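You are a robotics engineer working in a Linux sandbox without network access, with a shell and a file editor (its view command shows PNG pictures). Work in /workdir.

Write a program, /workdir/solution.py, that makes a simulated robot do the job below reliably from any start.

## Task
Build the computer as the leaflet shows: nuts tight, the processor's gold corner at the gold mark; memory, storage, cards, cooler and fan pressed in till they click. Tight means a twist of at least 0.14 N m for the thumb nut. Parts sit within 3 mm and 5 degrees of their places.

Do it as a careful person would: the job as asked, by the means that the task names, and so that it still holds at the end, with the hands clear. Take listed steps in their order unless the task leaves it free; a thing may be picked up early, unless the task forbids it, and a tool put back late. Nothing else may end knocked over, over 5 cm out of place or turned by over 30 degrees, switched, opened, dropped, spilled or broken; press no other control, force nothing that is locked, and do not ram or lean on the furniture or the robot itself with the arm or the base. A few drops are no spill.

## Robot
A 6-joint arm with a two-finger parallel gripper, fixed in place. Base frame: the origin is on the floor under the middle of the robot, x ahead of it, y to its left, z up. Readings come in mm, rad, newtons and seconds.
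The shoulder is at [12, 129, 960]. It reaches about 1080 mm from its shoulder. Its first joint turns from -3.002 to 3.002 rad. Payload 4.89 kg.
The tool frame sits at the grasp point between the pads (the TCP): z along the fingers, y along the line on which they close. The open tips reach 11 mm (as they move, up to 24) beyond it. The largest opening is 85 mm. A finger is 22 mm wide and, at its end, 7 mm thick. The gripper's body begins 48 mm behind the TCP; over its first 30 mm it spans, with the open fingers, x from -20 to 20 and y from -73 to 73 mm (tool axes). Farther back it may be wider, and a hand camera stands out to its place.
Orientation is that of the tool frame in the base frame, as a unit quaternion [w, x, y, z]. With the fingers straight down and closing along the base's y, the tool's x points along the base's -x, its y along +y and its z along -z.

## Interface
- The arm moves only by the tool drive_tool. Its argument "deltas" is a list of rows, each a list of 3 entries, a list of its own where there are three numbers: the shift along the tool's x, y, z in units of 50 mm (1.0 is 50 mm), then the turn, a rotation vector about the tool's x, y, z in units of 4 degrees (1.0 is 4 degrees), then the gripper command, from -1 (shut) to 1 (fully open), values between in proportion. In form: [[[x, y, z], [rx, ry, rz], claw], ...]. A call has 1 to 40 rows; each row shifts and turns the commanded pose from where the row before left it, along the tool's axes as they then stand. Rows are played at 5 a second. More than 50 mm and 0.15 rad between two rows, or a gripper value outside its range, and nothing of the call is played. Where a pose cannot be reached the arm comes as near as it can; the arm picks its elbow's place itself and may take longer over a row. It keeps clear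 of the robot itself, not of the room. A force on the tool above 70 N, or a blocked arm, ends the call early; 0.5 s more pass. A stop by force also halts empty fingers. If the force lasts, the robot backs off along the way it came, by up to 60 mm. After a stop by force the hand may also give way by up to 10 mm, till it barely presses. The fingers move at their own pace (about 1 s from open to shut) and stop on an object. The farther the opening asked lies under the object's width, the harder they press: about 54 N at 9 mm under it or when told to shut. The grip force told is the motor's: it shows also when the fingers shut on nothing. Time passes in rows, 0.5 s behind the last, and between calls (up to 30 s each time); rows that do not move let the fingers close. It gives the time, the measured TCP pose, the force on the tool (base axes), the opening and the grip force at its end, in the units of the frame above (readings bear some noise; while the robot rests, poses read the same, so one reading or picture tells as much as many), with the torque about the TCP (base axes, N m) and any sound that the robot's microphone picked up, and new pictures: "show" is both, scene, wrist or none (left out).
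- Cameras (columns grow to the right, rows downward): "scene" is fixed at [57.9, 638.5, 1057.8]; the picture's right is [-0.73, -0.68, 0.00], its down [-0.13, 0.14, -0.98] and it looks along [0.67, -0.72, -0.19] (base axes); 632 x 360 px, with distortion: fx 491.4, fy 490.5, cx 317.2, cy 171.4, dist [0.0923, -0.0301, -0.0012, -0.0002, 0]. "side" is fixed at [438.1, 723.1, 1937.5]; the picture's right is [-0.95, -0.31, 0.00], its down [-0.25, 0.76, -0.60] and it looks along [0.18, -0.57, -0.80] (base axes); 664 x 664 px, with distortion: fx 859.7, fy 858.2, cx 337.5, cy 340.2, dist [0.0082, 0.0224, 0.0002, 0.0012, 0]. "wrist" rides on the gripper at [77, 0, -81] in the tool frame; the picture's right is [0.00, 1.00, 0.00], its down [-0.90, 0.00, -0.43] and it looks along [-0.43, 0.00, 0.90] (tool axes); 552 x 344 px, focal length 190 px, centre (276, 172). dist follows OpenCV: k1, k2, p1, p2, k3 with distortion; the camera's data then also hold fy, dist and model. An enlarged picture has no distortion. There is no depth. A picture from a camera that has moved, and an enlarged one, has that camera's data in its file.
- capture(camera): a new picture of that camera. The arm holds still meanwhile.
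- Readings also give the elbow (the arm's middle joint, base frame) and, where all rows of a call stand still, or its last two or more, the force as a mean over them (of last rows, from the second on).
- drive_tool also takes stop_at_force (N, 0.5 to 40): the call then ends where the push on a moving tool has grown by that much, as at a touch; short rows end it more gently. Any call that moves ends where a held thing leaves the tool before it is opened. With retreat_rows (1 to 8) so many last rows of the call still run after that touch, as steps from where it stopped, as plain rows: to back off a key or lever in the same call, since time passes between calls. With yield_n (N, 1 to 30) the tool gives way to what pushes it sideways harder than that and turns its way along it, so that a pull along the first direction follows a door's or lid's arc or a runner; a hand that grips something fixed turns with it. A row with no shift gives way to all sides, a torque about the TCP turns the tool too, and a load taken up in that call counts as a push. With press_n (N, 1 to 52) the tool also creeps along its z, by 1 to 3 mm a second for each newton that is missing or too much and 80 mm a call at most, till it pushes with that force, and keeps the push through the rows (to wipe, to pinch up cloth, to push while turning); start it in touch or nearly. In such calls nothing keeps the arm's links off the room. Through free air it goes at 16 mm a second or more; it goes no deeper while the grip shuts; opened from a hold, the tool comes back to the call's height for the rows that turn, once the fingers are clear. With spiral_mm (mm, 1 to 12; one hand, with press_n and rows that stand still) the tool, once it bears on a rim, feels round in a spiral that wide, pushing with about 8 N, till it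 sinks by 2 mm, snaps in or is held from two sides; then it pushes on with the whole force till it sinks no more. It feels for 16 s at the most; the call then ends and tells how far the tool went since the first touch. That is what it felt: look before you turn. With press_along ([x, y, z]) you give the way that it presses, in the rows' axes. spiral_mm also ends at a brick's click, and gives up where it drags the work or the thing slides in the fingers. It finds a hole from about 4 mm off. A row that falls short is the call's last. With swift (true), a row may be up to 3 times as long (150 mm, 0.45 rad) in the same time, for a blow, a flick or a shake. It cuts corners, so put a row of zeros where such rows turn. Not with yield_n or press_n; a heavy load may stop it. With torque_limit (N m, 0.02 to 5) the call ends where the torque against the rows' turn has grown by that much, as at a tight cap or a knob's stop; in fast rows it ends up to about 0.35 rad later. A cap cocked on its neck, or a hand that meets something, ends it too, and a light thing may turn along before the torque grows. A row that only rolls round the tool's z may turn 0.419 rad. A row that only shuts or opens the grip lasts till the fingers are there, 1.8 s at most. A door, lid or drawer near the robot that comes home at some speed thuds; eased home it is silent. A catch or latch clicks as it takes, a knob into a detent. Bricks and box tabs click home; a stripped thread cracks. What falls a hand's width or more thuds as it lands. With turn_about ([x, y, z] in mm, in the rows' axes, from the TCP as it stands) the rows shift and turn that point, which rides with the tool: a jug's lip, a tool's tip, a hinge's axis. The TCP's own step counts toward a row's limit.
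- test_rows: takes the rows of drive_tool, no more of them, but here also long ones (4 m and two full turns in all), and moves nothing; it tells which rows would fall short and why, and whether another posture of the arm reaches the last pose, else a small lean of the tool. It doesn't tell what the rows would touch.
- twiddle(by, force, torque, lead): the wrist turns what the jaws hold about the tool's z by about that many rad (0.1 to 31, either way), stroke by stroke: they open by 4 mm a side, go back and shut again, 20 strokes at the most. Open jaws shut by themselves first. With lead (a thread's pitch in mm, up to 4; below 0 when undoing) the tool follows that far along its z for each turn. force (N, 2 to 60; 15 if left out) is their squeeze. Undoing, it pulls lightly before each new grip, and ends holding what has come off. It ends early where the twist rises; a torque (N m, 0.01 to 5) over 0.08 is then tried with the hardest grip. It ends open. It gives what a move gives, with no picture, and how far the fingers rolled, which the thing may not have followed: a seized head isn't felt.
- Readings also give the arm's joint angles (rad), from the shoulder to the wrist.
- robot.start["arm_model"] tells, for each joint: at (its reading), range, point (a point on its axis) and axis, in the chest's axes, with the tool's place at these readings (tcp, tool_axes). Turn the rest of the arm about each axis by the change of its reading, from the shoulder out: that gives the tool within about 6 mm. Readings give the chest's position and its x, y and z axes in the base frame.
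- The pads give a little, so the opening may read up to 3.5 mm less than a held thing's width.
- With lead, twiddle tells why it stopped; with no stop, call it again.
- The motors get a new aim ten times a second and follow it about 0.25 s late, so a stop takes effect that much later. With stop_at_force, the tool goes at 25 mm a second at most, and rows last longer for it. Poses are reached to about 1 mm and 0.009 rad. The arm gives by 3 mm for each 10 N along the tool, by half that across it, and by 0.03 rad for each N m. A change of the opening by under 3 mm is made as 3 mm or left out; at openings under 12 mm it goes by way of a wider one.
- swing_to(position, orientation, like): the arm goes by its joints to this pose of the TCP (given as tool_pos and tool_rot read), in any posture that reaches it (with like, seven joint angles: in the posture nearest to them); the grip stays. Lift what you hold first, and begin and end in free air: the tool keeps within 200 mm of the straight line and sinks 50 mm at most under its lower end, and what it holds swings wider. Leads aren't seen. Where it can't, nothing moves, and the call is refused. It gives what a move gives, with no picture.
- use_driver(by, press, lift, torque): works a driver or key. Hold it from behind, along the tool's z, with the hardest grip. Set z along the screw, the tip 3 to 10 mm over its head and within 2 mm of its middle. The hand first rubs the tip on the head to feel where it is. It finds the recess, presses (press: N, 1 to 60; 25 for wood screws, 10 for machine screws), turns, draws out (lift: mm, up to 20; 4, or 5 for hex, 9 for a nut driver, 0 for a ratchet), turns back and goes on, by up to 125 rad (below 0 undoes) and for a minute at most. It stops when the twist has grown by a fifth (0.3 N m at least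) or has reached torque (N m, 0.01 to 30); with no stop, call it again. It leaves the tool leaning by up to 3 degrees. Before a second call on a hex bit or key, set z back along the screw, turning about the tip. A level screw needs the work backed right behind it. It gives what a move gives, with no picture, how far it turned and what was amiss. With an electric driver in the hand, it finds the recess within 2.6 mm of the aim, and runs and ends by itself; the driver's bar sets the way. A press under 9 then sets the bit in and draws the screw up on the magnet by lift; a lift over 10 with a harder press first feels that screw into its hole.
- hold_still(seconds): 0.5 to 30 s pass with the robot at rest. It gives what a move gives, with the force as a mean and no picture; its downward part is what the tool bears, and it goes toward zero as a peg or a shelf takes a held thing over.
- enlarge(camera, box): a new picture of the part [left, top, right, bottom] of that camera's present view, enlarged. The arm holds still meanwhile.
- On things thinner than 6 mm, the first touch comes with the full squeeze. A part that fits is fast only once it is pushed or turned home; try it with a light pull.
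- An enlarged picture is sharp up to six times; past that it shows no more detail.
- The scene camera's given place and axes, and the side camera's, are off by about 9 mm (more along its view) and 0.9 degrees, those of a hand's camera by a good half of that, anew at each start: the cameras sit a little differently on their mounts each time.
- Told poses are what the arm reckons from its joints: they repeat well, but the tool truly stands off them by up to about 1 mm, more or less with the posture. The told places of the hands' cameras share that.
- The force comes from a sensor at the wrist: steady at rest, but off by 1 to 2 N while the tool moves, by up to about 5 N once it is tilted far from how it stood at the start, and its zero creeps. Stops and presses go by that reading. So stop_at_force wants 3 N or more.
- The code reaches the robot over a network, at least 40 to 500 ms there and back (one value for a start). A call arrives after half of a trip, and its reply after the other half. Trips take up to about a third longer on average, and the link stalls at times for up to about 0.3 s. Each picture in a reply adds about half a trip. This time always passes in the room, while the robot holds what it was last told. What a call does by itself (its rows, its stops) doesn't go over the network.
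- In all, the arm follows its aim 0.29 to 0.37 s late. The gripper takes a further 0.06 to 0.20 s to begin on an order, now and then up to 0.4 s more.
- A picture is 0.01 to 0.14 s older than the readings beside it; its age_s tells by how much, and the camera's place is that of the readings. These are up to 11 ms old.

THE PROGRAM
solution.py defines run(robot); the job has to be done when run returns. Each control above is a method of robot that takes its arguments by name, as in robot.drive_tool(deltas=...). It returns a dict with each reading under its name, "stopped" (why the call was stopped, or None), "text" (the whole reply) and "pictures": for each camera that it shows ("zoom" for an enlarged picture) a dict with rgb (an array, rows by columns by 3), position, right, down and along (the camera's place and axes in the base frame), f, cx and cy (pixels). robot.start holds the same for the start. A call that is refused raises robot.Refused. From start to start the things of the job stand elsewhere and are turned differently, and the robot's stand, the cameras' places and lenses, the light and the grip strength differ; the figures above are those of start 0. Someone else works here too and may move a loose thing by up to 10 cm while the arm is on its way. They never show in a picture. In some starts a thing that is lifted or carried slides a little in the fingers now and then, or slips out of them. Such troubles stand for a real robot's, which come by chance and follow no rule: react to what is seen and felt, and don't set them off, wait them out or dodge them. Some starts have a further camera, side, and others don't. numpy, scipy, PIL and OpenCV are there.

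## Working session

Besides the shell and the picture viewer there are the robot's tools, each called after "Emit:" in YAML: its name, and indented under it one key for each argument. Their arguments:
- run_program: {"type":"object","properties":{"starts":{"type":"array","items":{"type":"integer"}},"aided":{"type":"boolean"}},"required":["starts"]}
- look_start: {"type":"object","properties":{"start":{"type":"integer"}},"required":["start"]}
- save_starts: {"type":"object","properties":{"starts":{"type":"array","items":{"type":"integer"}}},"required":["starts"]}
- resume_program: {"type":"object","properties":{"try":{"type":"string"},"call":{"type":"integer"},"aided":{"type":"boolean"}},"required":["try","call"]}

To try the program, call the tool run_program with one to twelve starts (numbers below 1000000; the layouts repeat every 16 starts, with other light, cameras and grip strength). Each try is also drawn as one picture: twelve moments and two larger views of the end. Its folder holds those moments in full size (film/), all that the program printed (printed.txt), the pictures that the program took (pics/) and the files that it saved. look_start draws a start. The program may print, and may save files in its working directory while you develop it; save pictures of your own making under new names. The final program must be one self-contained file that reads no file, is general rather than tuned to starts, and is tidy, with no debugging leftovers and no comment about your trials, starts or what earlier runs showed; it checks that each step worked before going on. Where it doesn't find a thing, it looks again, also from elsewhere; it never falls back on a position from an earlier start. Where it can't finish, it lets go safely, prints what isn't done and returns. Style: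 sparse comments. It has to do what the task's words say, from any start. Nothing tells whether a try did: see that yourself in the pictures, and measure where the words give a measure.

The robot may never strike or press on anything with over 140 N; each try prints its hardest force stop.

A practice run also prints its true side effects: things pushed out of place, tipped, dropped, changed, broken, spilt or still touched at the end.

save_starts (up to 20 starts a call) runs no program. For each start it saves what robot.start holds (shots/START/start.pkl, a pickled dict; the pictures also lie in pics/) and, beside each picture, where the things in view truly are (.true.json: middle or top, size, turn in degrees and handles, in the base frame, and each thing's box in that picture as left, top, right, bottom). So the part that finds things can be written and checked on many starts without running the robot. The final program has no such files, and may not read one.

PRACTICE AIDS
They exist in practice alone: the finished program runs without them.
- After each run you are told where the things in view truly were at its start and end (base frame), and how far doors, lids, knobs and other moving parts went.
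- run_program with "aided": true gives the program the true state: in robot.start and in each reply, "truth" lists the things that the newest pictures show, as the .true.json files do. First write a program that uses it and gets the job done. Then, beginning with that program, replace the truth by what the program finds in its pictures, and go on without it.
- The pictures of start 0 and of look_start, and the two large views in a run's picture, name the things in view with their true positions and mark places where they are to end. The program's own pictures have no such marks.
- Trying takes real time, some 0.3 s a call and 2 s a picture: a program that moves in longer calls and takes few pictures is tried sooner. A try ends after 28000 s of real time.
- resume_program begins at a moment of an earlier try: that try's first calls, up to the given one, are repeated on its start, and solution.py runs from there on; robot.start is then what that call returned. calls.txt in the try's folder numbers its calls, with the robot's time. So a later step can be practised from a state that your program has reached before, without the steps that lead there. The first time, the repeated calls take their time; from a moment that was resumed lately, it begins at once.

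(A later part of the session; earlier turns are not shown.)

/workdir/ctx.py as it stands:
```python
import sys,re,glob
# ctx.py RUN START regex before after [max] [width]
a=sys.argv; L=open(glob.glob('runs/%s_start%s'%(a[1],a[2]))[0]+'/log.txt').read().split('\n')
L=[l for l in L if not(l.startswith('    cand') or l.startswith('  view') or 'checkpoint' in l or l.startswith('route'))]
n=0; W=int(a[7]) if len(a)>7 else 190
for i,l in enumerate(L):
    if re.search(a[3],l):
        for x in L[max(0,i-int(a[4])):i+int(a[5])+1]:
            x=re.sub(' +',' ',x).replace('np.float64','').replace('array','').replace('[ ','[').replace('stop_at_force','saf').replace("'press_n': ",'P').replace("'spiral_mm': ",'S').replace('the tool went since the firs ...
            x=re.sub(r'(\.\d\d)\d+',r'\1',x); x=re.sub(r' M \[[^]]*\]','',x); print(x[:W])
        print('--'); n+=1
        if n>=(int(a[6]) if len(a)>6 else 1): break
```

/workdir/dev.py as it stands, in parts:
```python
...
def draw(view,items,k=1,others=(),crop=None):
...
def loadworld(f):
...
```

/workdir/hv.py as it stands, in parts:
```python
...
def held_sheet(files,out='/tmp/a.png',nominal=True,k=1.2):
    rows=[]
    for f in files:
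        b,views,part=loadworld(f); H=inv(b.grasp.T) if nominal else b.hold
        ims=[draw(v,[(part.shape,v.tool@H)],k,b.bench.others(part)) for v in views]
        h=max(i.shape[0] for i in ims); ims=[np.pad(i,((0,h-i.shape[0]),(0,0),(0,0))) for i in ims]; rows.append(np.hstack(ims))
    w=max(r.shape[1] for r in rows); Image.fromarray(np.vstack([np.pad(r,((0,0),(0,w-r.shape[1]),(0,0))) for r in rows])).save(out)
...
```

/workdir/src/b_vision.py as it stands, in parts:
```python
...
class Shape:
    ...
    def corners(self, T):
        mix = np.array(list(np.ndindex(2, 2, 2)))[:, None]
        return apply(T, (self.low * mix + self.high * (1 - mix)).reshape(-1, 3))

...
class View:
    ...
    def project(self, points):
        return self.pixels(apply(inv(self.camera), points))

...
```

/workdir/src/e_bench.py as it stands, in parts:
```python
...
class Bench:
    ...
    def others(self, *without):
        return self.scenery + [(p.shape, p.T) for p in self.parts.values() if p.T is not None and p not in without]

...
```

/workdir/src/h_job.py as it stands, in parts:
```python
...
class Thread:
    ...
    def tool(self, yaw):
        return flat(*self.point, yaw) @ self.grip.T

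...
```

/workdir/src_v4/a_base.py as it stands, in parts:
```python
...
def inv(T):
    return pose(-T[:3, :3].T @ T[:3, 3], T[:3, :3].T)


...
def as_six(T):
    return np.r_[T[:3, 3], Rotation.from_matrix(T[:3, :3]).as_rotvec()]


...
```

```bash
cd /workdir; for s in 66 68 69 70 72 75 76 79 82 86 93; do echo "== $s"; grep -E '^PLAN (memory|network|graph|drive)|DRAW|stuck' runs/024_start$s/log.txt | awk '/^PLAN/{printf "\n%s :", $0} /^DRAW/{printf " %s", $3} /stuck/{printf " STUCK"}' | sed 's/PLAN //; s/True//' | cut -c1-170; echo; done | grep -v '^$'
```

```text
== 66
memory stick 1 (([0, 0, 30], [0.3, 0.0, -1.0], 'y'), 0) 1.4  : -0.00
memory stick 2 (([0, 0, 30], [0.5, 0.0, -0.9], 'y'), 0) 8.5  : -0.05
network card (([0, -2, 50], [0.6, 0.0, -0.8], 'y'), 0) 4.4  : -0.01
graphics card (([5, -7, 59], [0.5, 0.0, -0.9], 'y'), 24) 17.2  : -0.34 -0.07 -1.05 -0.51 -0.15 -0.18 -0.20
drive (([-15, 0, 58], [0.6, 0.0, -0.8], 'y'), 12) 13.0  : -1.40 -1.52 -0.90 -0.56 -0.57 -0.72 -0.71 -4.09 STUCK
drive (([-15, 0, 58], [0.6, 0.0, -0.8], 'y'), 12) 12.9  : -1.19 -1.19 -0.76 -0.41 -0.27 -0.25 -0.28 -3.68 STUCK STUCK
== 68
memory stick 1 (([0, 0, 30], [0.0, 0.0, -1.0], 'y'), -10) 8.5  : 0.39 0.17 0.05 0.43 0.23 0.05 0.09 0.07 STUCK
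memory stick 1 (([0, 0, 30], [0.1, 0.0, -1.0], 'y'), -12) 9.2  : 0.42 0.13 0.46 0.22 0.04
memory stick 2 (([0, 0, 30], [0.0, 0.0, -1.0], 'y'), 0) 5.9  : 0.03
network card (([0, -2, 50], [0.1, 0.0, -1.0], 'y'), 0) 1.1  : -0.05
graphics card (([5, -7, 66], [0.4, 0.0, -0.9], 'y'), 8) 9.0  : -0.09
drive (([0, 0, 58], [0.5, 0.0, -0.9], 'y'), 0) 3.0  : 0.09
== 69
memory stick 1 (([0, 0, 30], [0.0, 0.0, -1.0], 'y'), -14) 11.5  : 0.54 0.35 0.29 0.09
memory stick 2 (([0, 0, 30], [0.0, 0.0, -1.0], 'y'), 0) 5.9  : -0.03
network card (([0, -2, 50], [0.0, 0.0, -1.0], 'y'), 0) 0.4  :
network card (([0, -2, 50], [0.0, 0.0, -1.0], 'y'), 0) 0.4  : -0.03 -0.12
graphics card (([5, -7, 59], [0.0, 0.0, -1.0], 'y'), 0) 0.4  : -0.04
drive (([0, 0, 58], [0.0, 0.0, -1.0], 'y'), 0) 0.3  : 0.01
== 70
memory stick 1 (([-15, 0, 30], [0.4, 0.0, -0.9], 'y'), 0) 3.3  : 0.14
memory stick 2 (([0, 0, 30], [0.5, 0.0, -0.9], 'y'), 0) 9.1  : 0.10
network card (([0, -2, 50], [0.5, 0.0, -0.9], 'y'), 6) 8.2  : -1.11 -1.19 -1.07 -0.70 -0.62 -0.63 -0.56 -1.38 STUCK
network card (([0, -2, 50], [0.5, 0.0, -0.9], 'y'), 6) 8.1  : -1.20 -1.35 -0.98 -0.64 -0.66 -0.67 -0.47 -1.51 STUCK STUCK
graphics card (([-10, -7, 59], [0.4, 0.0, -0.9], 'y'), 26) 18.6  :
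graphics card (([-10, -7, 59], [0.4, 0.0, -0.9], 'y'), 26) 18.6  : -0.78 -0.37 -0.15 -0.18 -0.16 -0.23 -0.19
drive (([0, 0, 58], [0.5, 0.0, -0.9], 'y'), 18) 13.8  :
drive (([0, 0, 58], [0.5, 0.0, -0.9], 'y'), 18) 13.8  : -1.86 -1.85 -1.68 -1.13 -0.70 -0.69 -0.77 -3.87 STUCK
drive (([0, 0, 58], [0.5, 0.0, -0.9], 'y'), 18) 13.7  :
drive (([0, 0, 58], [0.5, 0.0, -0.9], 'y'), 18) 13.7  : -1.74 -1.89 -1.44 -0.94 -0.78 -0.53 -0.62 -3.77 STUCK STUCK
== 72
memory stick 1 (([-15, 0, 30], [0.1, 0.0, -1.0], 'y'), -8) 8.1  : 0.46 0.21 0.11
memory stick 2 (([0, 0, 30], [0.0, 0.0, -1.0], 'y'), 0) 5.9  : -0.00
network card (([0, -2, 50], [0.0, 0.0, -1.0], 'y'), 0) 0.4  : -0.01
graphics card (([5, -7, 59], [0.1, 0.0, -1.0], 'y'), 0) 1.0  : -0.04
drive (([0, 0, 58], [0.0, 0.0, -1.0], 'y'), 0) 0.8  : 0.15 0.14
== 75
memory stick 1 (([0, 0, 30], [0.0, 0.0, -1.0], 'y'), 0) 0.2  : 0.00
memory stick 2 (([0, 0, 30], [0.0, 0.0, -1.0], 'y'), 0) 3.1  : 0.00
network card (([0, -2, 50], [0.0, 0.0, -1.0], 'y'), 0) 0.4  : 0.02
network card None inf  :
network card None inf  :
network card None inf  :
network card None inf  :
network card None inf  :
network card None inf  :
network card None inf  :
graphics card (([5, -7, 59], [0.1, 0.0, -1.0], 'y'), 0) 1.0  : 0.01
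== 76
memory stick 1 (([0, 0, 30], [0.0, 0.0, -1.0], 'y'), 0) 0.2  : -0.00
memory stick 2 (([0, 0, 30], [0.0, 0.0, -1.0], 'y'), 0) 5.9  : -0.01
network card (([0, -2, 50], [0.0, 0.0, -1.0], 'y'), 0) 0.5  : -0.03
graphics card (([5, -7, 59], [0.0, 0.0, -1.0], 'y'), 0) 0.5  : -0.02
drive (([0, 0, 58], [0.0, 0.0, -1.0], 'y'), 0) 0.3  : 0.01
== 79
memory stick 1 (([0, 0, 30], [0.0, 0.0, -1.0], 'y'), 0) 0.2  : 0.02
memory stick 2 (([0, 0, 30], [0.0, 0.0, -1.0], 'y'), 0) 6.0  : -0.06
memory stick 2 (([0, 0, 30], [0.0, 0.0, -1.0], 'y'), 0) 3.4  : -0.17 -0.11
network card (([0, -2, 50], [0.0, 0.0, -1.0], 'y'), 0) 0.4  : -0.07
graphics card (([5, -7, 59], [0.0, 0.0, -1.0], 'y'), 0) 0.4  : -0.02
drive (([0, 0, 58], [0.0, 0.0, -1.0], 'y'), 0) 0.3  : -0.09
== 82
memory stick 1 (([0, 0, 30], [0.3, 0.0, -1.0], 'y'), 0) 1.4  : 0.03
memory stick 2 (([0, 0, 30], [0.5, 0.0, -0.9], 'y'), 0) 8.5  : 0.07
network card (([0, -2, 50], [0.6, 0.0, -0.8], 'y'), 0) 4.5  : 0.16 0.19 0.09
graphics card (([5, -7, 59], [0.5, 0.0, -0.9], 'y'), 24) 17.2  : -0.32 -0.16 -0.12
drive (([-15, 0, 58], [0.6, 0.0, -0.8], 'y'), 12) 13.0  :
drive (([-15, 0, 58], [0.6, 0.0, -0.8], 'y'), 12) 13.0  : -1.21 -1.10 -0.81 -0.79 -0.89 -0.67 -0.67 -3.35 STUCK
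drive (([-15, 0, 58], [0.6, 0.0, -0.8], 'y'), 12) 13.1  :
drive (([-15, 0, 58], [0.6, 0.0, -0.8], 'y'), 12) 13.1  : -1.20 -1.17 -0.65 -0.68 -0.75 -0.71 -0.74 -3.21 STUCK STUCK
== 86
memory stick 1 (([-30, 0, 30], [0.1, 0.0, -1.0], 'y'), 0) 3.3  : 0.01
memory stick 2 (([0, 0, 30], [0.5, 0.0, -0.9], 'y'), 0) 9.0  : 0.09
network card (([0, -2, 50], [0.5, 0.0, -0.9], 'y'), 6) 8.0  : -1.10 -1.20 -0.80 -0.56 -0.43 -0.47 -0.40 -1.33 STUCK
network card (([0, -2, 50], [0.5, 0.0, -0.9], 'y'), 6) 8.1  : -0.99 -0.98 -0.54 -0.38 -0.31 -0.33 -0.33 -1.26 STUCK STUCK
graphics card (([-10, -7, 66], [0.3, 0.0, -1.0], 'y'), 26) 18.3  : -0.31 -0.13
graphics card None inf  :
graphics card None inf  :
drive (([-15, 0, 66], [0.5, 0.0, -0.9], 'y'), 16) 14.0  :
drive (([-15, 0, 66], [0.5, 0.0, -0.9], 'y'), 16) 14.0  : -0.83 -0.42 -0.33 -0.10
== 93
memory stick 1 (([0, 0, 30], [0.0, 0.0, -1.0], 'y'), 0) 0.6  : 0.04
memory stick 2 (([-30, 0, 30], [0.1, 0.0, -1.0], 'y'), 0) 7.0  : -0.05
network card (([0, -2, 50], [0.5, 0.0, -0.9], 'y'), 0) 3.0  : -0.03
graphics card (([5, -7, 66], [0.4, 0.0, -0.9], 'y'), 18) 14.0  : -0.26 -0.08
drive (([-30, 0, 58], [0.8, 0.0, -0.6], 'y'), 0) 8.8  : -0.01
```

```bash
cd /workdir; python3 ctx.py 024 86 'START graph' 0 52 1 165 | tail -45; grep VARIANT runs/024_*/log.txt | cut -c15-
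```

```text
DRAW couple -0.31 [0.13 -1.89 1.93] [-0.31 0.07 0.19] rise -9.0 w 21.1/22.5
 #291 685.9 n2 at [1011. -386.3 820.3] e [-2.3 -0.7 1.1] [-6 17 6] F [-7.6 1.5 1.7] w 21.1 g 50 
DRAW couple -0.13 [-0.42 -6.7 2.1 ] [-0.13 -0.07 0.22] rise -8.9 w 21.1/22.5
 #292 688.8 n9 at [1009.5 -386.1 824. ] e [-3.8 -0.5 -5.2] [-3 23 7] F [-8.2 0.2 -4.9] w 20.0 g 51 {'saf': 12} 
 #293 690.8 n5 at [1010.2 -384.5 848.3] e [0.6 -0.4 -0.9] [-3 1 1] F [-0.6 0.9 -2. ] w 16.3 g 51 
 #294 698.9 n34 at [858.7 -12.6 854.1] e [0.1 -0.4 -1.2] [1 -5 -7] F [0.5 0.4 -1.6] w 16.3 g 50 
base mainboard [0.7 -0.4 -0.3 -1.1 0.2 0.3] sup 0.80 708
register [-0.6 -0. 0.1 0.1 -0.4 0.5] sup 0.79 1181
held graphics card [2.3 -0.1 2.1 -1.1 -6.1 -4.8] [1.3 -0.3 5.3 10.8 11.8 6.4] sup 0.49 0.70 gain 0.39 [594, 548] SLID
 #297 703.0 n2 at [859.1 -12.5 858.8] e [0.8 -0.6 -0.1] [-6 4 3] F [0.1 0.1 -1.6] w 16.3 g 51 
base mainboard [0.6 -0.7 -0.4 -1.3 0.6 -0.8] sup 0.81 751
register [-0.9 -0.2 0.2 0.5 -0.7 0.1] sup 0.81 1191
held graphics card [1.4 -0.8 5.8 12.1 13.2 9.9] [-0.2 -0.9 8.7 15.9 14. 8.6] sup 0.68 0.65 gain -0.06 [592, 600] 
 #300 707.3 n4 at [858. -12. 847.8] e [0. -0.2 0. ] [1 -4 4] F [-0.4 -0.4 -1.3] w 16.3 g 51 {'saf': 5} 
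 #301 708.7 n2 at [858. -11.9 847.8] e [0. -0.1 0. ] [1 -4 4] F [-0.6 -0.3 -1.3] w 16.3 g 50 
 #302 710.7 n5 at [858.5 -12.1 836.8] e [0.5 -0.3 4.3] [-5 -6 4] F [-0.4 0.7 -0.5] w 16.3 g 51 {'saf': 5} stopped in row 5: touch
TOUCH graphics card height 0.4
 #303 712.7 n5 at [858.9 -12.1 836.8] e [0.9 0.4 -0.1] [-7 -4 5] F [-4.4 -0.5 18.3] w 16.3 g 50 {P18.74} 
 #304 714.5 n4 at [858.7 -12.1 836.7] e [0.3 0.6 -0.1] [2 -1 2] F [-7.1 3.6 32.8] w 16.3 g 50 {P33.74} 
 #305 716.3 n4 at [858.3 -12.1 836.7] e [0.6 0.1 0. ] [-3 -6 -1] F [-8.7 1.5 49.3] w 16.3 g 51 {P50.74} 
 #306 717.8 n2 at [858.1 -12.2 836.7] e [1. -0.3 0. ] [0 -3 2] F [-7.5 1.6 49.1] w 16.3 g 51 {P50.74} 
 #307 720.8 n10 at [855.4 -11. 836.8] e [-1.6 -1.1 0.1] [3 8 -4] F [0. -0.7 -0.4] w 16.3 g 51 {P1.0} 
RESULT graphics card caught 0 height 0.4
 #308 722.4 n2 at [855.4 -11. 836.8] e [0. 0. 0.] [0 0 0] F [-0.2 -0.5 -0. ] w 21.1 g 0 
 #309 723.8 n2 at [855.6 0.2 875. ] e [0.4 0.2 -0.3] [0 0 0] F [-0.1 -0.3 -0.9] w 21.1 g 0 
PRESS_ON graphics card ([0, 0, 78], [0.0, 0.0, -1.0], 'x') 0.03
 #310 728.7 n19 at [866. -25.6 873.6] e [0.1 -0.3 -0.1] [2 6 -2] F [-0.1 -0.7 0.5] w 0.0 g 38 
 #311 731.3 n8 at [866. -25.9 839.5] e [0.1 -0.6 -0.2] [2 6 -2] F [0.3 -0.4 0.1] w 0.0 g 38 {'saf': 5} 
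 #312 733.4 n5 at [866.1 -25.8 809.5] e [0.2 -0.5 -30.2] [2 4 -2] F [0.3 -0.4 0.6] w 0.0 g 38 {P20.5} 
 #313 735.8 n7 at [865.6 -25.7 782.6] e [-0.5 0.1 -26.9] [-2 0 0] F [-3.8 -0.2 10.2] w 0.0 g 41 {P35.5} 
 #314 738.6 n9 at [865.4 -25.6 782.6] e [0.3 0. 0. ] [-4 -10 0] F [-16.3 2.5 51.8] w 0.0 g 41 {P52.0} 
 #315 740.1 n2 at [865.3 -25.6 782.5] e [2.3 -0.5 -0.1] [0 -8 0] F [-8.4 1.6 49.8] w 0.0 g 41 {P52.0} 
 #316 743.0 n10 at [861.6 -24.9 782.7] e [-2.4 0.3 0.2] [2 16 0] F [0.4 -0.8 0.7] w 0.0 g 41 {P1.5} 
 #317 744.9 n4 at [866.4 -25.5 873.6] e [0.5 -0.2 -0.1] [-2 2 -2] F [-0.2 0. -0.4] w 0.0 g 38 
MISHAP graphics card Failed('it would not click')
 #318 746.5 n3 at [866.3 -25.5 923.5] e [-0.2 -0.1 -0.1] [0 0 0] F [-0.2 -0.2 0. ] w 0.0 g 38 
 #319 749.7 n5 at [840.1 -24.8 968.1] e [-0.8 -0.3 -0.5] [2 -6 3] F [-0.1 -0. 0.4] w 84.8 g 0 
follow mainboard [-0.38 -0.71 -0. -0. 0. -0. ] sup 0.72 0.72 1196
follow rack [-2. -0.17 0. 0. 0. -0. ] sup 0.70 0.93 59
confirm pad [0.2 -0.21 0.98 0. -0. 0. ] sup 1.00 q 0.95 181
confirm graphics card [2.49 -4.75 0.35 0.01 -0.01 -0.01] sup 0.49 q 0.43 880
confirm nut 1 [0.12 0.11 -0.24 -0. 0. -0. ] sup 0.92 q 0.90 136
confirm spacer 1 [0. 0. 0. 0. 0. 0.] sup 0.00 q 0.00 81
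confirm nut 2 [0.14 0.1 -0.24 -0. -0. -0. ] sup 0.92 q 0.78 137
--
66/log.txt:VARIANT shallow False finger True
68/log.txt:VARIANT shallow True finger False
69/log.txt:VARIANT shallow True finger False
70/log.txt:VARIANT shallow False finger True
72/log.txt:VARIANT shallow True finger False
75/log.txt:VARIANT shallow False finger False
76/log.txt:VARIANT shallow True finger False
77/log.txt:VARIANT shallow True finger True
79/log.txt:VARIANT shallow False finger False
82/log.txt:VARIANT shallow False finger True
86/log.txt:VARIANT shallow True finger False
93/log.txt:VARIANT shallow True finger False
```

```bash
cd /workdir; cat dev.py; cat hv.py; ls runs/024_start86/ | grep -E '^h(29|30)'; ls runs/024_start93/ | grep -E '^h'
```

```text
import pickle, glob, sys, os, time, json
from PIL import Image, ImageDraw
from util import sheet
def log(*a): pass
def say(*a): pass
def checkpoint(*a): pass
LENSES={}
for f in sorted(glob.glob('/workdir/src/[a-y]_*.py')): exec(compile(open(f).read(),f,'exec'))
np.set_printoptions(precision=2,suppress=True,linewidth=160)
def draw(view,items,k=1,others=(),crop=None):
    im=cv2.resize(view.rgb,None,fx=k,fy=k,interpolation=cv2.INTER_CUBIC); allp=[]
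    for i,(s,T) in enumerate(items):
        pts,_=view.outline(s,T,list(others)+[it for j,it in enumerate(items) if j!=i])
        uv=(view.project(apply(T,pts))+0.5)*k-0.5; allp.append(uv)
        for u in uv: cv2.circle(im,tuple(np.round(u*16).astype(int)),12,[(255,0,255),(0,255,255),(255,255,0)][i%3],-1,cv2.LINE_AA,4)
    if crop is not None and len(np.vstack(allp)):
        a=np.vstack(allp); lo=np.maximum(a.min(0)-crop,0).astype(int); hi=(a.max(0)+crop).astype(int); im=im[lo[1]:hi[1],lo[0]:hi[0]]
    return im
def rectify(view,T,x0,x1,y0,y1,s,step=10):
    xs=x0+(np.arange(int((x1-x0)*s))+.5)/s; ys=y1-(np.arange(int((y1-y0)*s))+.5)/s
    Xg,Yg=np.meshgrid(xs,ys); uv=view.project(apply(T,np.stack([Xg,Yg,0*Xg],-1))).astype(np.float32)
    im=Image.fromarray(cv2.remap(view.rgb,uv,None,cv2.INTER_CUBIC)); d=ImageDraw.Draw(im)
    for x in range(int(np.ceil(x0/step))*step,int(x1)+1,step):
        d.text(((x-x0)*s-6,2),str(x),fill='red')
        for y in range(int(np.ceil(y0/step))*step,int(y1)+1,step): d.rectangle([(x-x0)*s-1,(y1-y)*s-1,(x-x0)*s,(y1-y)*s],fill='red')
    for y in range(int(np.ceil(y0/step))*step,int(y1)+1,step): d.text((2,(y1-y)*s-5),str(y),fill='red')
    return np.array(im)
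def tri(obs):
    A=np.zeros((3,3));b=np.zeros(3)
    for v,uv in obs:
        c=v.camera; d=unit(c[:3,:3]@np.r_[(np.array(uv)-v.centre)/v.f,1]); M=np.eye(3)-np.outer(d,d); A+=M; b+=M@c[:3,3]
    return np.linalg.solve(A,b)
def fitdims(build,P,fits,fixed=(),widths=(1.5,1,.6,.4,.25,.2),prior=3.0):
    """build(P)->Shape; fits: list of Fit (each own pose). Optimises dims and poses."""
    P=dict(P); P0=dict(P); keys=[k for k in P if k not in fixed]
    for w in widths:
      for it in range(2):
        s=build(P); D=[]
        for k in keys:
            for e in (1e-4,-1e-4):
                s2=build({**P,k:P[k]+e})
                if len(s2.points)==len(s.points): break
            D.append(((s2.points-s.points)/e,(s2.bulge-s.bulge)/e))
        n=len(keys); N=n+6*len(fits); H=np.zeros((N,N)); g=np.zeros(N)
        for j,f in enumerate(fits):
            f.shape=s
            for v in f.views:
                eye=apply(inv(f.T),v.camera[:3,3]); side=np.cross(s.tangents,unit(s.points-eye)); side/=np.maximum(np.linalg.norm(side,axis=1),1e-6)[:,None]
                allp=s.points+s.bulge[:,None]*side
                pts,tan=v.outline(s,f.T,f.others)
                if not len(pts): continue
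                from scipy.spatial import cKDTree
                idx=cKDTree(np.c_[allp,s.tangents]).query(np.c_[pts,tan])[1]
                uv,nr,sc,off,st=v.edges_near(f.T,pts,tan,3*w+.5)
                miss=off*sc[:,None]; wt=st/(st+6)*np.exp(-.5*(miss/np.maximum(w,.7*sc)[:,None])**2); b=wt.argmax(1); r=np.arange(len(pts)); miss=miss[r,b]; wt=wt[r,b]/.25
                tc=inv(v.camera)@f.T; loc=apply(tc,pts); own=np.c_[nr,-(nr*loc[:,:2]).sum(1)/loc[:,2]]@tc[:3,:3]
                J=np.zeros((len(pts),N))
                for i,(dp,db) in enumerate(D): J[:,i]=((dp[idx]+db[idx,None]*side[idx])*own).sum(1)
                J[:,n+6*j:n+6*j+6]=np.c_[own,np.cross(pts,own)]
                H+=J.T@(J*wt[:,None]); g+=J.T@(miss*wt)
            sl=slice(n+6*j,n+6*j+6); H[sl,sl]+=np.diag(f.slack**-2); g[sl]-=as_six(inv(f.start)@f.T)/f.slack**2
        H[:n,:n]+=np.eye(n)/prior**2; g[:n]-=np.array([P[k]-P0[k] for k in keys])/prior**2
        d=np.linalg.solve(H,g)
        for i,k in enumerate(keys): P[k]+=d[i]
        for j,f in enumerate(fits): f.T=f.T@nudge(d[n+6*j:n+6*j+6])
    sg=np.sqrt(np.diag(np.linalg.inv(H)))
    print(' '.join('%s=%.2f%s'%(k,P[k],'?' if sg[i]>.3 else '') for i,k in enumerate(keys)))
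    for f in fits: f.shape=build(P)
    return P
def B(P,n): return [P[n+k] for k in('x0','x1','y0','y1')]
def mk(**kw):
    P={}
    for n,v in kw.items():
        if np.isscalar(v): P[n]=float(v)
        else:
            for k,x in zip(('x0','x1','y0','y1','z1','z0'),v): P[n+k]=float(x)
    return P
def last(): return sorted(glob.glob('/workdir/runs/*'))[-1]
def loadview(run,n,mount=None,white=None):
    d=pickle.load(open('%s/v%03d.pkl'%(run,n),'rb')); T=d['told']
    scr=robot_screens(d['tool'],d['width']) if d.get('far') else [(hand_shape(round(d['width'])),d['tool'])]
    v=View(dict(rgb=cv2.imdecode(d['png'],1),f=d['f'],cx=d['centre'][0]+.5,cy=d['centre'][1]+.5,position=T[:3,3],right=T[:3,0],down=T[:3,1],along=T[:3,2]),d['tool'],scr,d['mount'] if mount is None else mount,d.get('white',np.ones(3)) if white is None else white); v.n=n
    return v
class Blank: pass
def loadworld(f):
    d=pickle.load(open(f,'rb')); run=os.path.dirname(f)
    b=Builder.__new__(Builder); b.bench=Bench(); b.arm=Arm.__new__(Arm); b.seats=make_seats(); b.held=b.grasp=b.hold=None
    for k,v in d['arm'].items(): setattr(b.arm,k,v)
    for n,v in d['parts'].items(): p=b.bench.parts[n]; p.T,p.fixed,p.last,p.racked=v
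    if d['leaflet'] is not None: b.bench.scenery=[(leaflet_shape(),d['leaflet'])]
    b.scene_known,b.due,b.done=d['scene_known'],d['due'],[s for s in b.seats if s.name in d['done']]
    if d['held']: b.held,b.hold=b.bench.parts[d['held']],d['hold']; b.grasp=min(GRIPS[b.held.kind],key=lambda g:np.abs(g.T-d['grasp']['T']).sum())
    return b,[loadview(run,n,m) for n,m in d.get('views',[])],b.bench.parts.get(d.get('part'))
def truth(s):
    return json.load(open('/workdir/shots/%d/pics/000_side.true.json'%(s%16)))['things']
import re
def cp(s,word,k=0,batch='022'):
    run='runs/%s_start%d'%(batch,s)
    n=[int(l.split()[2]) for l in open(run+'/log.txt') if l.startswith('== checkpoint') and word in l][k]
    d=pickle.load(open(run+'/cp%03d.pkl'%n,'rb')); d['views']=[]; d['part']='tray'; pickle.dump(d,open('/tmp/cp.pkl','wb'))
    return loadworld('/tmp/cp.pkl')[0]
from dev import *
def held_sheet(files,out='/tmp/a.png',nominal=True,k=1.2):
    rows=[]
    for f in files:
        b,views,part=loadworld(f); H=inv(b.grasp.T) if nominal else b.hold
        ims=[draw(v,[(part.shape,v.tool@H)],k,b.bench.others(part)) for v in views]
        h=max(i.shape[0] for i in ims); ims=[np.pad(i,((0,h-i.shape[0]),(0,0),(0,0))) for i in ims]; rows.append(np.hstack(ims))
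    w=max(r.shape[1] for r in rows); Image.fromarray(np.vstack([np.pad(r,((0,0),(0,w-r.shape[1]),(0,0))) for r in rows])).save(out)
if __name__=='__main__': held_sheet(sys.argv[1:])
h296.pkl
h299.pkl
h036.pkl
h054.pkl
h079.pkl
h098.pkl
h121.pkl
h141.pkl
h155.pkl
h176.pkl
h199.pkl
h202.pkl
h228.pkl
h231.pkl
h289.pkl
h292.pkl
h309.pkl
h312.pkl
```

```bash
cd /workdir; python3 - <<'E'
from hv import *
held_sheet(['runs/024_start86/h299.pkl','runs/024_start93/h292.pkl'],nominal=False,k=1.25)
E
python3 ctx.py 024 93 'START graph' 0 42 1 165 | tail -35
```

```text
 #223 517.4 n2 at [963.7 -444.6 826.3] e [-1.6 -0.4 0.4] [-1 10 9] F [-3.5 -1.1 0.7] w 18.3 g 56 
DRAW couple -0.08 [0.29 -3. 1.2 ] [-0.08 -0.09 0.32] rise -9.6 w 18.3/20.7
 #224 520.3 n9 at [961.8 -444.3 831.1] e [-3.5 -0.1 -4.8] [2 22 10] F [-5.6 -1.5 -5.6] w 17.7 g 56 {'saf': 12} 
 #225 522.2 n4 at [964.6 -444.7 855.6] e [-0.7 -0.5 -0.3] [3 0 0] F [-0.4 -1. -3.1] w 16.4 g 56 
 #226 530.6 n35 at [809.9 -75.8 855.9] e [0.2 0.1 -0.2] [-3 -1 -3] F [-0.3 -1.5 -1.8] w 16.4 g 56 
base mainboard [0. -1. -0.2 -0.5 2. 3.1] sup 0.83 654
register [0.3 -0.1 -0.4 0.2 0.1 0.2] sup 0.81 953
held graphics card [-0.1 -0.4 -0.3 7.4 -22.1 10.3] [-3. 0.1 6.6 16.5 -6.4 14.2] sup 0.41 0.63 gain 0.29 [565, 626] SLID
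 #229 534.4 n2 at [808.5 -71.1 860.4] e [-0.3 -0.4 -0.1] [3 -2 3] F [-0.9 -1.4 -2. ] w 16.4 g 56 
base mainboard [0.2 -1.4 -0.5 -0.7 1.4 3.1] sup 0.80 675
register [-0.1 -0.5 -0.5 0.2 0.1 0.5] sup 0.83 949
held graphics card [-3.3 -0. 6.9 14.6 -6. 14.3] [-3.3 -0. 7. 17.7 -5.2 13. ] sup 0.64 0.65 gain 0.00 [607, 645] 
 #232 538.5 n4 at [808.3 -70.7 849. ] e [-0.1 0.1 -0.2] [4 -2 3] F [-0.2 -1.9 -1.6] w 16.4 g 56 {'saf': 5} 
 #233 540.0 n2 at [808.4 -70.8 849.4] e [-0. -0. 0.2] [4 -2 3] F [-0.4 -1.6 -1.7] w 16.4 g 56 
 #234 541.6 n5 at [808.2 -70.5 844.4] e [-0.2 0.3 10.5] [4 -2 3] F [-0.4 -2. -2.4] w 16.4 g 56 {'saf': 5} stopped in row 3: touch
TOUCH graphics card height 6.5
 #235 543.7 n5 at [807.9 -70.3 838.6] e [-0.5 1.6 -5.8] [-6 2 6] F [-6.3 2.1 17.9] w 16.4 g 56 {P18.28} 
 #236 545.2 n2 at [807.5 -70.4 838.5] e [0.5 -0.6 -0.1] [3 -3 1] F [-4.6 -0.2 16. ] w 16.4 g 56 {P18.28} 
 #237 547.1 n4 at [807.4 -70.4 838.5] e [0.5 0.7 0. ] [-1 -2 -3] F [-7.2 0. 30.7] w 16.4 g 55 {P33.28} 
 #238 549.1 n5 at [807. -70.5 838.5] e [0.6 0.7 0. ] [-3 -6 1] F [-8.1 2.5 49.9] w 16.1 g 56 {P50.28} 
 #239 550.6 n2 at [806.2 -70.6 838.3] e [0.3 -0.7 -0.2] [1 -2 -4] F [-6.7 0.8 47.7] w 16.1 g 56 {P50.28} 
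 #240 553.6 n10 at [804.2 -68.9 838.5] e [-1. -1.2 0.2] [5 12 -5] F [0. -2.3 -0.7] w 16.1 g 56 {P1.0} 
RESULT graphics card caught 0 height 0.6
 #241 555.5 n2 at [804.1 -68.9 838.5] e [-0.1 0. 0. ] [3 0 -1] F [0. -2.2 -0.5] w 20.8 g 0 
 #242 557.0 n2 at [803.5 -54.3 875.7] e [-0.8 -0.1 0. ] [0 0 0] F [-0.1 -1.4 -0.9] w 20.8 g 0 
PRESS_ON graphics card ([0, 0, 78], [0.0, 0.0, -1.0], 'x') 0.05
 #243 562.0 n19 at [817.4 -76. 875.6] e [0.4 0. -0.5] [2 4 -2] F [-0.6 -1.7 -0.2] w 0.0 g 44 
 #244 564.7 n8 at [817.1 -75.9 842. ] e [0.1 0.1 -0.1] [2 4 -2] F [-0.8 -1.4 0. ] w 0.0 g 44 {'saf': 5} 
 #245 566.8 n5 at [817.3 -75.8 812. ] e [0.3 0.2 -30.1] [2 4 8] F [-0.7 -1.3 0.2] w 0.0 g 44 {P19.8} 
 #246 569.2 n7 at [817.4 -75.9 783.2] e [0.1 -0.1 -28.8] [-2 -6 -2] F [-3.3 -0.7 8.1] w 0.0 g 46 {P34.8} 
 #247 572.1 n9 at [817.4 -75.9 783.2] e [0.3 -0.1 0. ] [-2 -2 0] F [-15.6 2.3 47.7] w 0.0 g 46 {P51.8} 
 #248 573.6 n2 at [817.3 -75.8 783.2] e [2.1 -0.5 0. ] [-2 -4 2] F [-10.1 1. 50.3] w 0.0 g 46 {P51.8} 
 #249 576.6 n10 at [815. -75.1 783.3] e [-0.8 0.3 0.1] [4 8 -2] F [-0.3 -1.3 2.4] w 0.0 g 46 {P1.0} 
 #250 578.5 n4 at [816.6 -76. 875.1] e [-0.4 0. -1. ] [0 0 -2] F [-1. -1.2 -0.3] w 0.0 g 44 
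--
```

View /tmp/a.png

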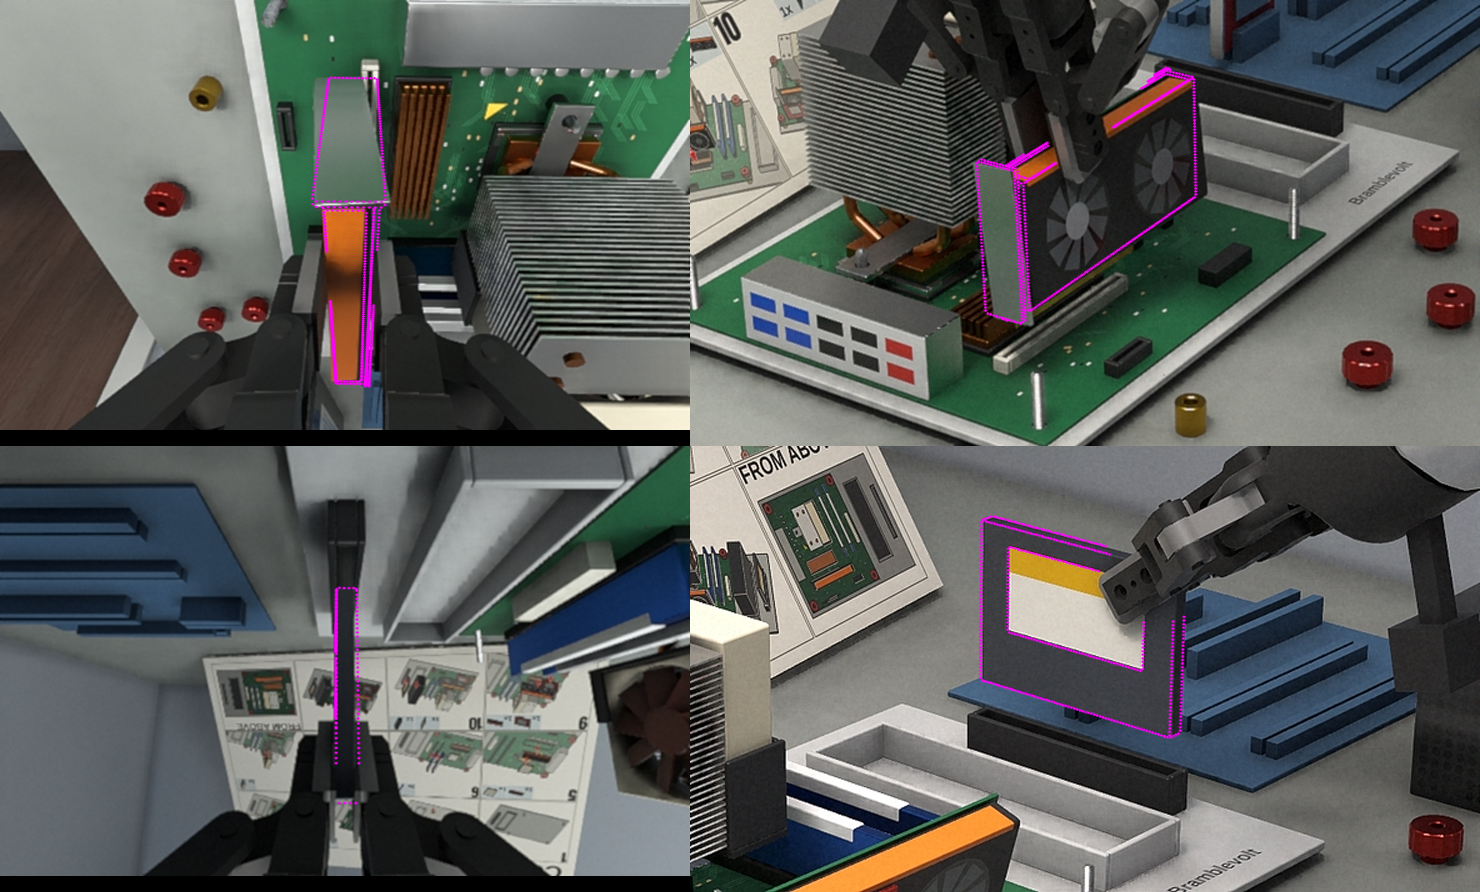

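```bash
cd /workdir; python3 - <<'E'
from hv import *
rows=[]
for f in ['runs/024_start86/h299.pkl','runs/024_start93/h231.pkl']:
    b,views,part=loadworld(f); v=views[1]
    print(as_six(b.hold@b.grasp.T))
    ims=[draw(v,[(part.shape,v.tool@H)],2.0,b.bench.others(part)) for H in (inv(b.grasp.T),b.hold)]
    uv=v.project(part.shape.corners(v.tool@b.hold))*2; lo=np.maximum(uv.min(0)-40,0).astype(int); hi=(uv.max(0)+60).astype(int)
    rows.append(np.hstack([i[lo[1]:hi[1],lo[0]:hi[0]] for i in ims]))
w=max(r.shape[1] for r in rows); Image.fromarray(np.vstack([np.pad(r,((0,0),(0,w-r.shape[1]),(0,0))) for r in rows])).save('/tmp/a.png')
E
```

```text
[1.11 0.   5.31 0.   0.01 0.  ]
[-2.87  0.    6.58  0.   -0.01  0.  ]
```

View /tmp/a.png

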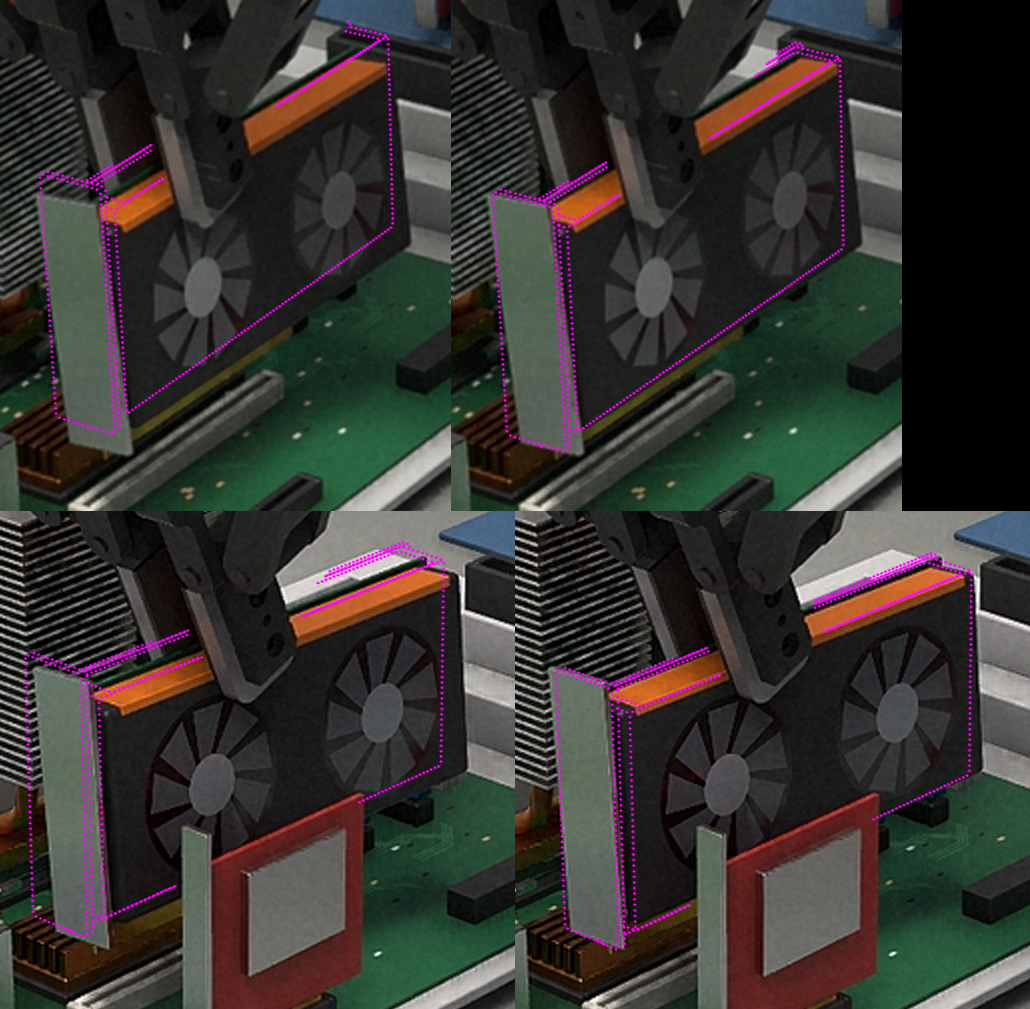

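```bash
cd /workdir; python3 ctx.py 024 70 'START graph' 0 48 1 175 | tail -41; python3 ctx.py 024 66 'START graph' 0 36 1 165 | tail -26
```

```text
confirm graphics card [-0.82 -0.09 0.55 0. -0. -0.01] sup 0.65 q 0.60 879
confirm drive [0.36 -0.23 -0.47 0. 0. -0. ] sup 0.92 q 0.76 400
PLAN graphics card (([-10, -7, 59], [0.4, 0.0, -0.9], 'y'), 26) 18.6 True
 #261 545.1 n16 at [974.6 -350.2 894.9] e [-0.4 -0.2 -0.3] [-5 -2 3] F [0.6 -0.4 0.1] w 35.3 g 0 
confirm graphics card [-1.47 1.87 0.54 0. -0. 0.01] sup 0.66 q 0.51 855
 #263 549.1 n14 at [999.6 -372.5 840.3] e [0. 0.4 -1.3] [-4 -1 1] F [0.6 -0.2 0.8] w 35.3 g 0 {'saf': 5} 
confirm graphics card [-0.26 0.76 0.36 0. -0. 0. ] sup 0.66 q 0.55 837
 #265 551.7 n7 at [1012. -382.5 816.1] e [0.4 0.7 -0.8] [-4 -1 1] F [0. -0.3 0.2] w 35.3 g 0 {'saf': 5} 
 #266 553.5 n2 at [1010.8 -382.6 817.8] e [-0.8 0.6 0.9] [-5 19 1] F [0.2 -0.7 2.4] w 22.4 g 62 
DRAW couple -0.78 [0.4 0.18 2.19] [-0.78 0.03 0.02] rise -9.1 w 22.4/25.5
 #267 554.8 n2 at [1011. -382.6 817.9] e [-2.6 0.6 1. ] [-4 25 2] F [-7.6 1.2 3.7] w 22.4 g 63 
DRAW couple -0.37 [-1.56 -7.59 3.5 ] [-0.37 -0.08 0.14] rise -9.0 w 22.4/25.5
 #268 555.9 n2 at [1011.1 -382.6 817.9] e [-4. 0.6 1. ] [-6 26 1] F [-11.3 1. 4.1] w 22.0 g 63 
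DRAW couple -0.15 [-1.39 -11.29 3.9 ] [-0.15 -0.05 0.22] rise -9.0 w 22.0/25.5
 #269 557.1 n2 at [1011.2 -382.6 817.9] e [-4.6 0.6 1. ] [-4 33 2] F [-14.1 2.3 4.4] w 22.0 g 63 
DRAW couple -0.18 [-2.72 -14.08 4.2 ] [-0.18 -0.15 0.26] rise -9.0 w 22.0/25.5
 #270 558.3 n2 at [1011.3 -382.6 817.9] e [-5.2 0.6 1. ] [-5 35 1] F [-14.6 2.2 4.4] w 22.0 g 62 
DRAW couple -0.16 [-2.62 -14.58 4.2 ] [-0.16 -0.11 0.27] rise -9.0 w 22.0/25.5
 #271 559.5 n2 at [1011.3 -382.6 817.9] e [-5.9 0.6 1. ] [-5 35 1] F [-14. 2.2 4.4] w 22.0 g 63 
DRAW couple -0.23 [-2.62 -13.98 4.2 ] [-0.23 -0.16 0.25] rise -9.0 w 22.0/25.5
 #272 560.7 n2 at [1011.7 -382.7 817.9] e [-6.4 0.5 1. ] [-3 42 0] F [-17.2 3.2 5.7] w 22.0 g 63 
DRAW couple -0.19 [-3.64 -17.17 5.5 ] [-0.19 -0.12 0.33] rise -9.0 w 22.0/25.5
 #273 563.3 n9 at [1011.2 -383.1 822.1] e [-6.9 0.1 -4.8] [0 47 4] F [-15.5 -0.3 -3.2] w 21.3 g 62 {'saf': 12} 
 #274 564.8 n5 at [1014.5 -381.8 846.1] e [0.1 -0.1 -0.8] [-3 -1 0] F [0.3 -0.1 0. ] w 0.0 g 28 stopped in row 5: the held thing left the tool; the commanded pose is now the m
MISHAP graphics card Lost('it slipped from the fingers')
 #275 566.1 n3 at [1002. -370.1 890.9] e [-0.2 0.5 -0.2] [0 0 0] F [0.6 -0.4 0.4] w 0.0 g 45 
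 #276 573.0 n30 at [868.2 -367.5 946.9] e [0.2 0.2 -0.3] [3 0 -2] F [-0.8 -0.2 0.1] w 85.1 g 0 
 #278 577.8 n18 at [878.7 -350.4 947.3] e [0.2 -0.7 0.1] [0 2 3] F [-1.2 -0.5 -0.2] w 85.1 g 0 
 #280 582.5 n18 at [884.3 -330. 947.2] e [0.1 -0.3 -0. ] [-2 -1 -1] F [-0.8 -0.2 -0.2] w 85.1 g 0 
 #282 617.8 n21 at [769.2 -454.3 1072.6] e [0.5 0.1 0.1] [-4 -2 0] F [-0.5 -0.3 0.2] w 85.1 g 0 
 #285 620.9 n9 at [769.1 -204. 1072.1] e [-0.1 0.4 -0. ] [0 2 0] F [-0.7 0.1 0.2] w 85.1 g 0 
 #288 624.0 n9 at [769.9 45.6 1072.1] e [0.2 -0. 0.3] [0 2 0] F [-0.4 0.1 0.2] w 85.1 g 0 
 #291 627.2 n9 at [769.5 295.5 1071.5] e [-0.7 -0.1 0.1] [2 2 0] F [-0.6 0.2 0.3] w 85.1 g 0 
follow mainboard [0.06 -0.21 -0. -0. 0. 0. ] sup 0.80 0.80 5155
follow rack [-0.13 -0.1 -0. -0. -0. -0. ] sup 0.82 0.83 1549
confirm pad [-0.08 0.59 -1.09 -0. -0. -0. ] sup 0.99 q 0.98 692
confirm power supply [-0.33 0.01 1. -0. 0. 0. ] sup 0.84 q 0.83 1264
confirm drive [-0.43 0.23 0.85 -0. 0. 0. ] sup 0.93 q 0.70 732
confirm nut 1 [-0.37 0.14 1.23 0. -0. 0. ] sup 0.95 q 0.93 360
confirm spacer 1 [-0.14 -0.35 0.47 0. -0. -0. ] sup 0.96 q 0.93 436
--
DRAW couple -1.05 [3.87 7.22 1.1 ] [-1.05 0.28 0.05] rise -7.1 w 21.1/25.3
 #285 596.5 n2 at [961.6 -496.6 816.5] e [-6.6 -0. 0. ] [1 53 8] F [-2.8 -2.2 -1.9] w 21.1 g 52 
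DRAW couple -0.51 [1.31 -1.89 0.6 ] [-0.51 0.04 0.07] rise -7.1 w 21.1/25.3
 #286 597.7 n2 at [961.9 -496.7 816.5] e [-8.3 -0.1 0. ] [1 57 9] F [-10. 0.4 0.4] w 21.1 g 52 
DRAW couple -0.15 [-1.26 -9.11 2.9 ] [-0.15 -0.07 0.07] rise -7.1 w 21.1/25.3
 #287 598.9 n2 at [961.9 -496.7 816.5] e [-8.9 -0.1 0. ] [1 57 9] F [-9.6 0.3 0.1] w 21.1 g 52 
DRAW couple -0.18 [-1.16 -8.7 2.6 ] [-0.18 -0.09 0.08] rise -7.1 w 21.1/25.3
 #288 600.0 n2 at [962. -496.8 816.5] e [-9.5 -0.2 0. ] [1 59 9] F [-11.1 -0.3 0.1] w 21.1 g 52 
DRAW couple -0.20 [-0.56 -10.2 2.6 ] [-0.2 -0.04 0.08] rise -7.1 w 21.1/25.3
 #289 602.2 n7 at [961.5 -497.1 819.6] e [-10. -0.5 -4. ] [6 70 9] F [-13.2 0. -5.7] w 20.3 g 52 {'saf': 12} 
 #290 604.0 n5 at [963.4 -495.1 842.8] e [-4.6 -0.4 -0.8] [5 36 5] F [-0.6 -0.8 -4.1] w 16.0 g 51 
 #291 612.3 n36 at [803.4 -123.3 853.4] e [-5.9 -1.2 4.8] [4 31 2] F [-0.5 -0.4 -2.9] w 16.0 g 52 
 #292 613.5 n2 at [809.8 -121.9 848.5] e [0.5 0.2 -0.1] [0 6 2] F [-1.1 -0.8 -3.3] w 16.0 g 52 
base mainboard [0.5 -0.8 -0.8 -0.7 0.6 3.4] sup 0.70 636
register [-0.4 -0.7 0.5 -1. -0.4 0.6] sup 0.86 810
held graphics card [0.9 0.5 3.9 -18.7 18.2 12.7] [2.1 0.6 6.4 -17. -15.9 9.2] sup 0.54 0.74 gain 0.45 [360, 528] SLID
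 #295 616.2 n2 at [808.4 -121.9 852.1] e [-0.2 0.3 -0.2] [-1 -6 -3] F [-0.1 -0.6 -3.8] w 16.0 g 52 
base mainboard [0.2 -0.8 -0.4 -0.1 0.8 3.4] sup 0.69 651
register [-0.3 -0.3 0.6 -0.9 -0.4 0.3] sup 0.87 827
held graphics card [1.8 0.6 6. -16.3 -14.7 7.3] [1.6 0.6 5.8 -15.3 -11.1 7.1] sup 0.76 0.75 gain 0.00 [479, 532] 
 #298 619.4 n4 at [808.6 -122.2 842.6] e [0.2 -0.3 0.8] [-2 1 6] F [-0.8 -0.4 -3. ] w 16.0 g 52 {'saf': 5} 
 #299 620.6 n2 at [808.6 -122.3 842.6] e [0.2 -0.4 0.8] [-2 1 6] F [-0.7 -0.5 -3. ] w 16.0 g 52 
 #300 622.1 n5 at [807.3 -121.7 835. ] e [-1.1 0.2 8.5] [-5 3 3] F [-1.3 -0.7 -1.1] w 16.0 g 52 {'saf': 5} stopped in row 4: touch
TOUCH graphics card height 4.5
 #301 623.9 n5 at [807.6 -121.2 834.6] e [-0.8 1.9 -0.4] [-14 0 1] F [-5.5 3.2 15.3] w 16.0 g 52 {P17.01} 
--
```

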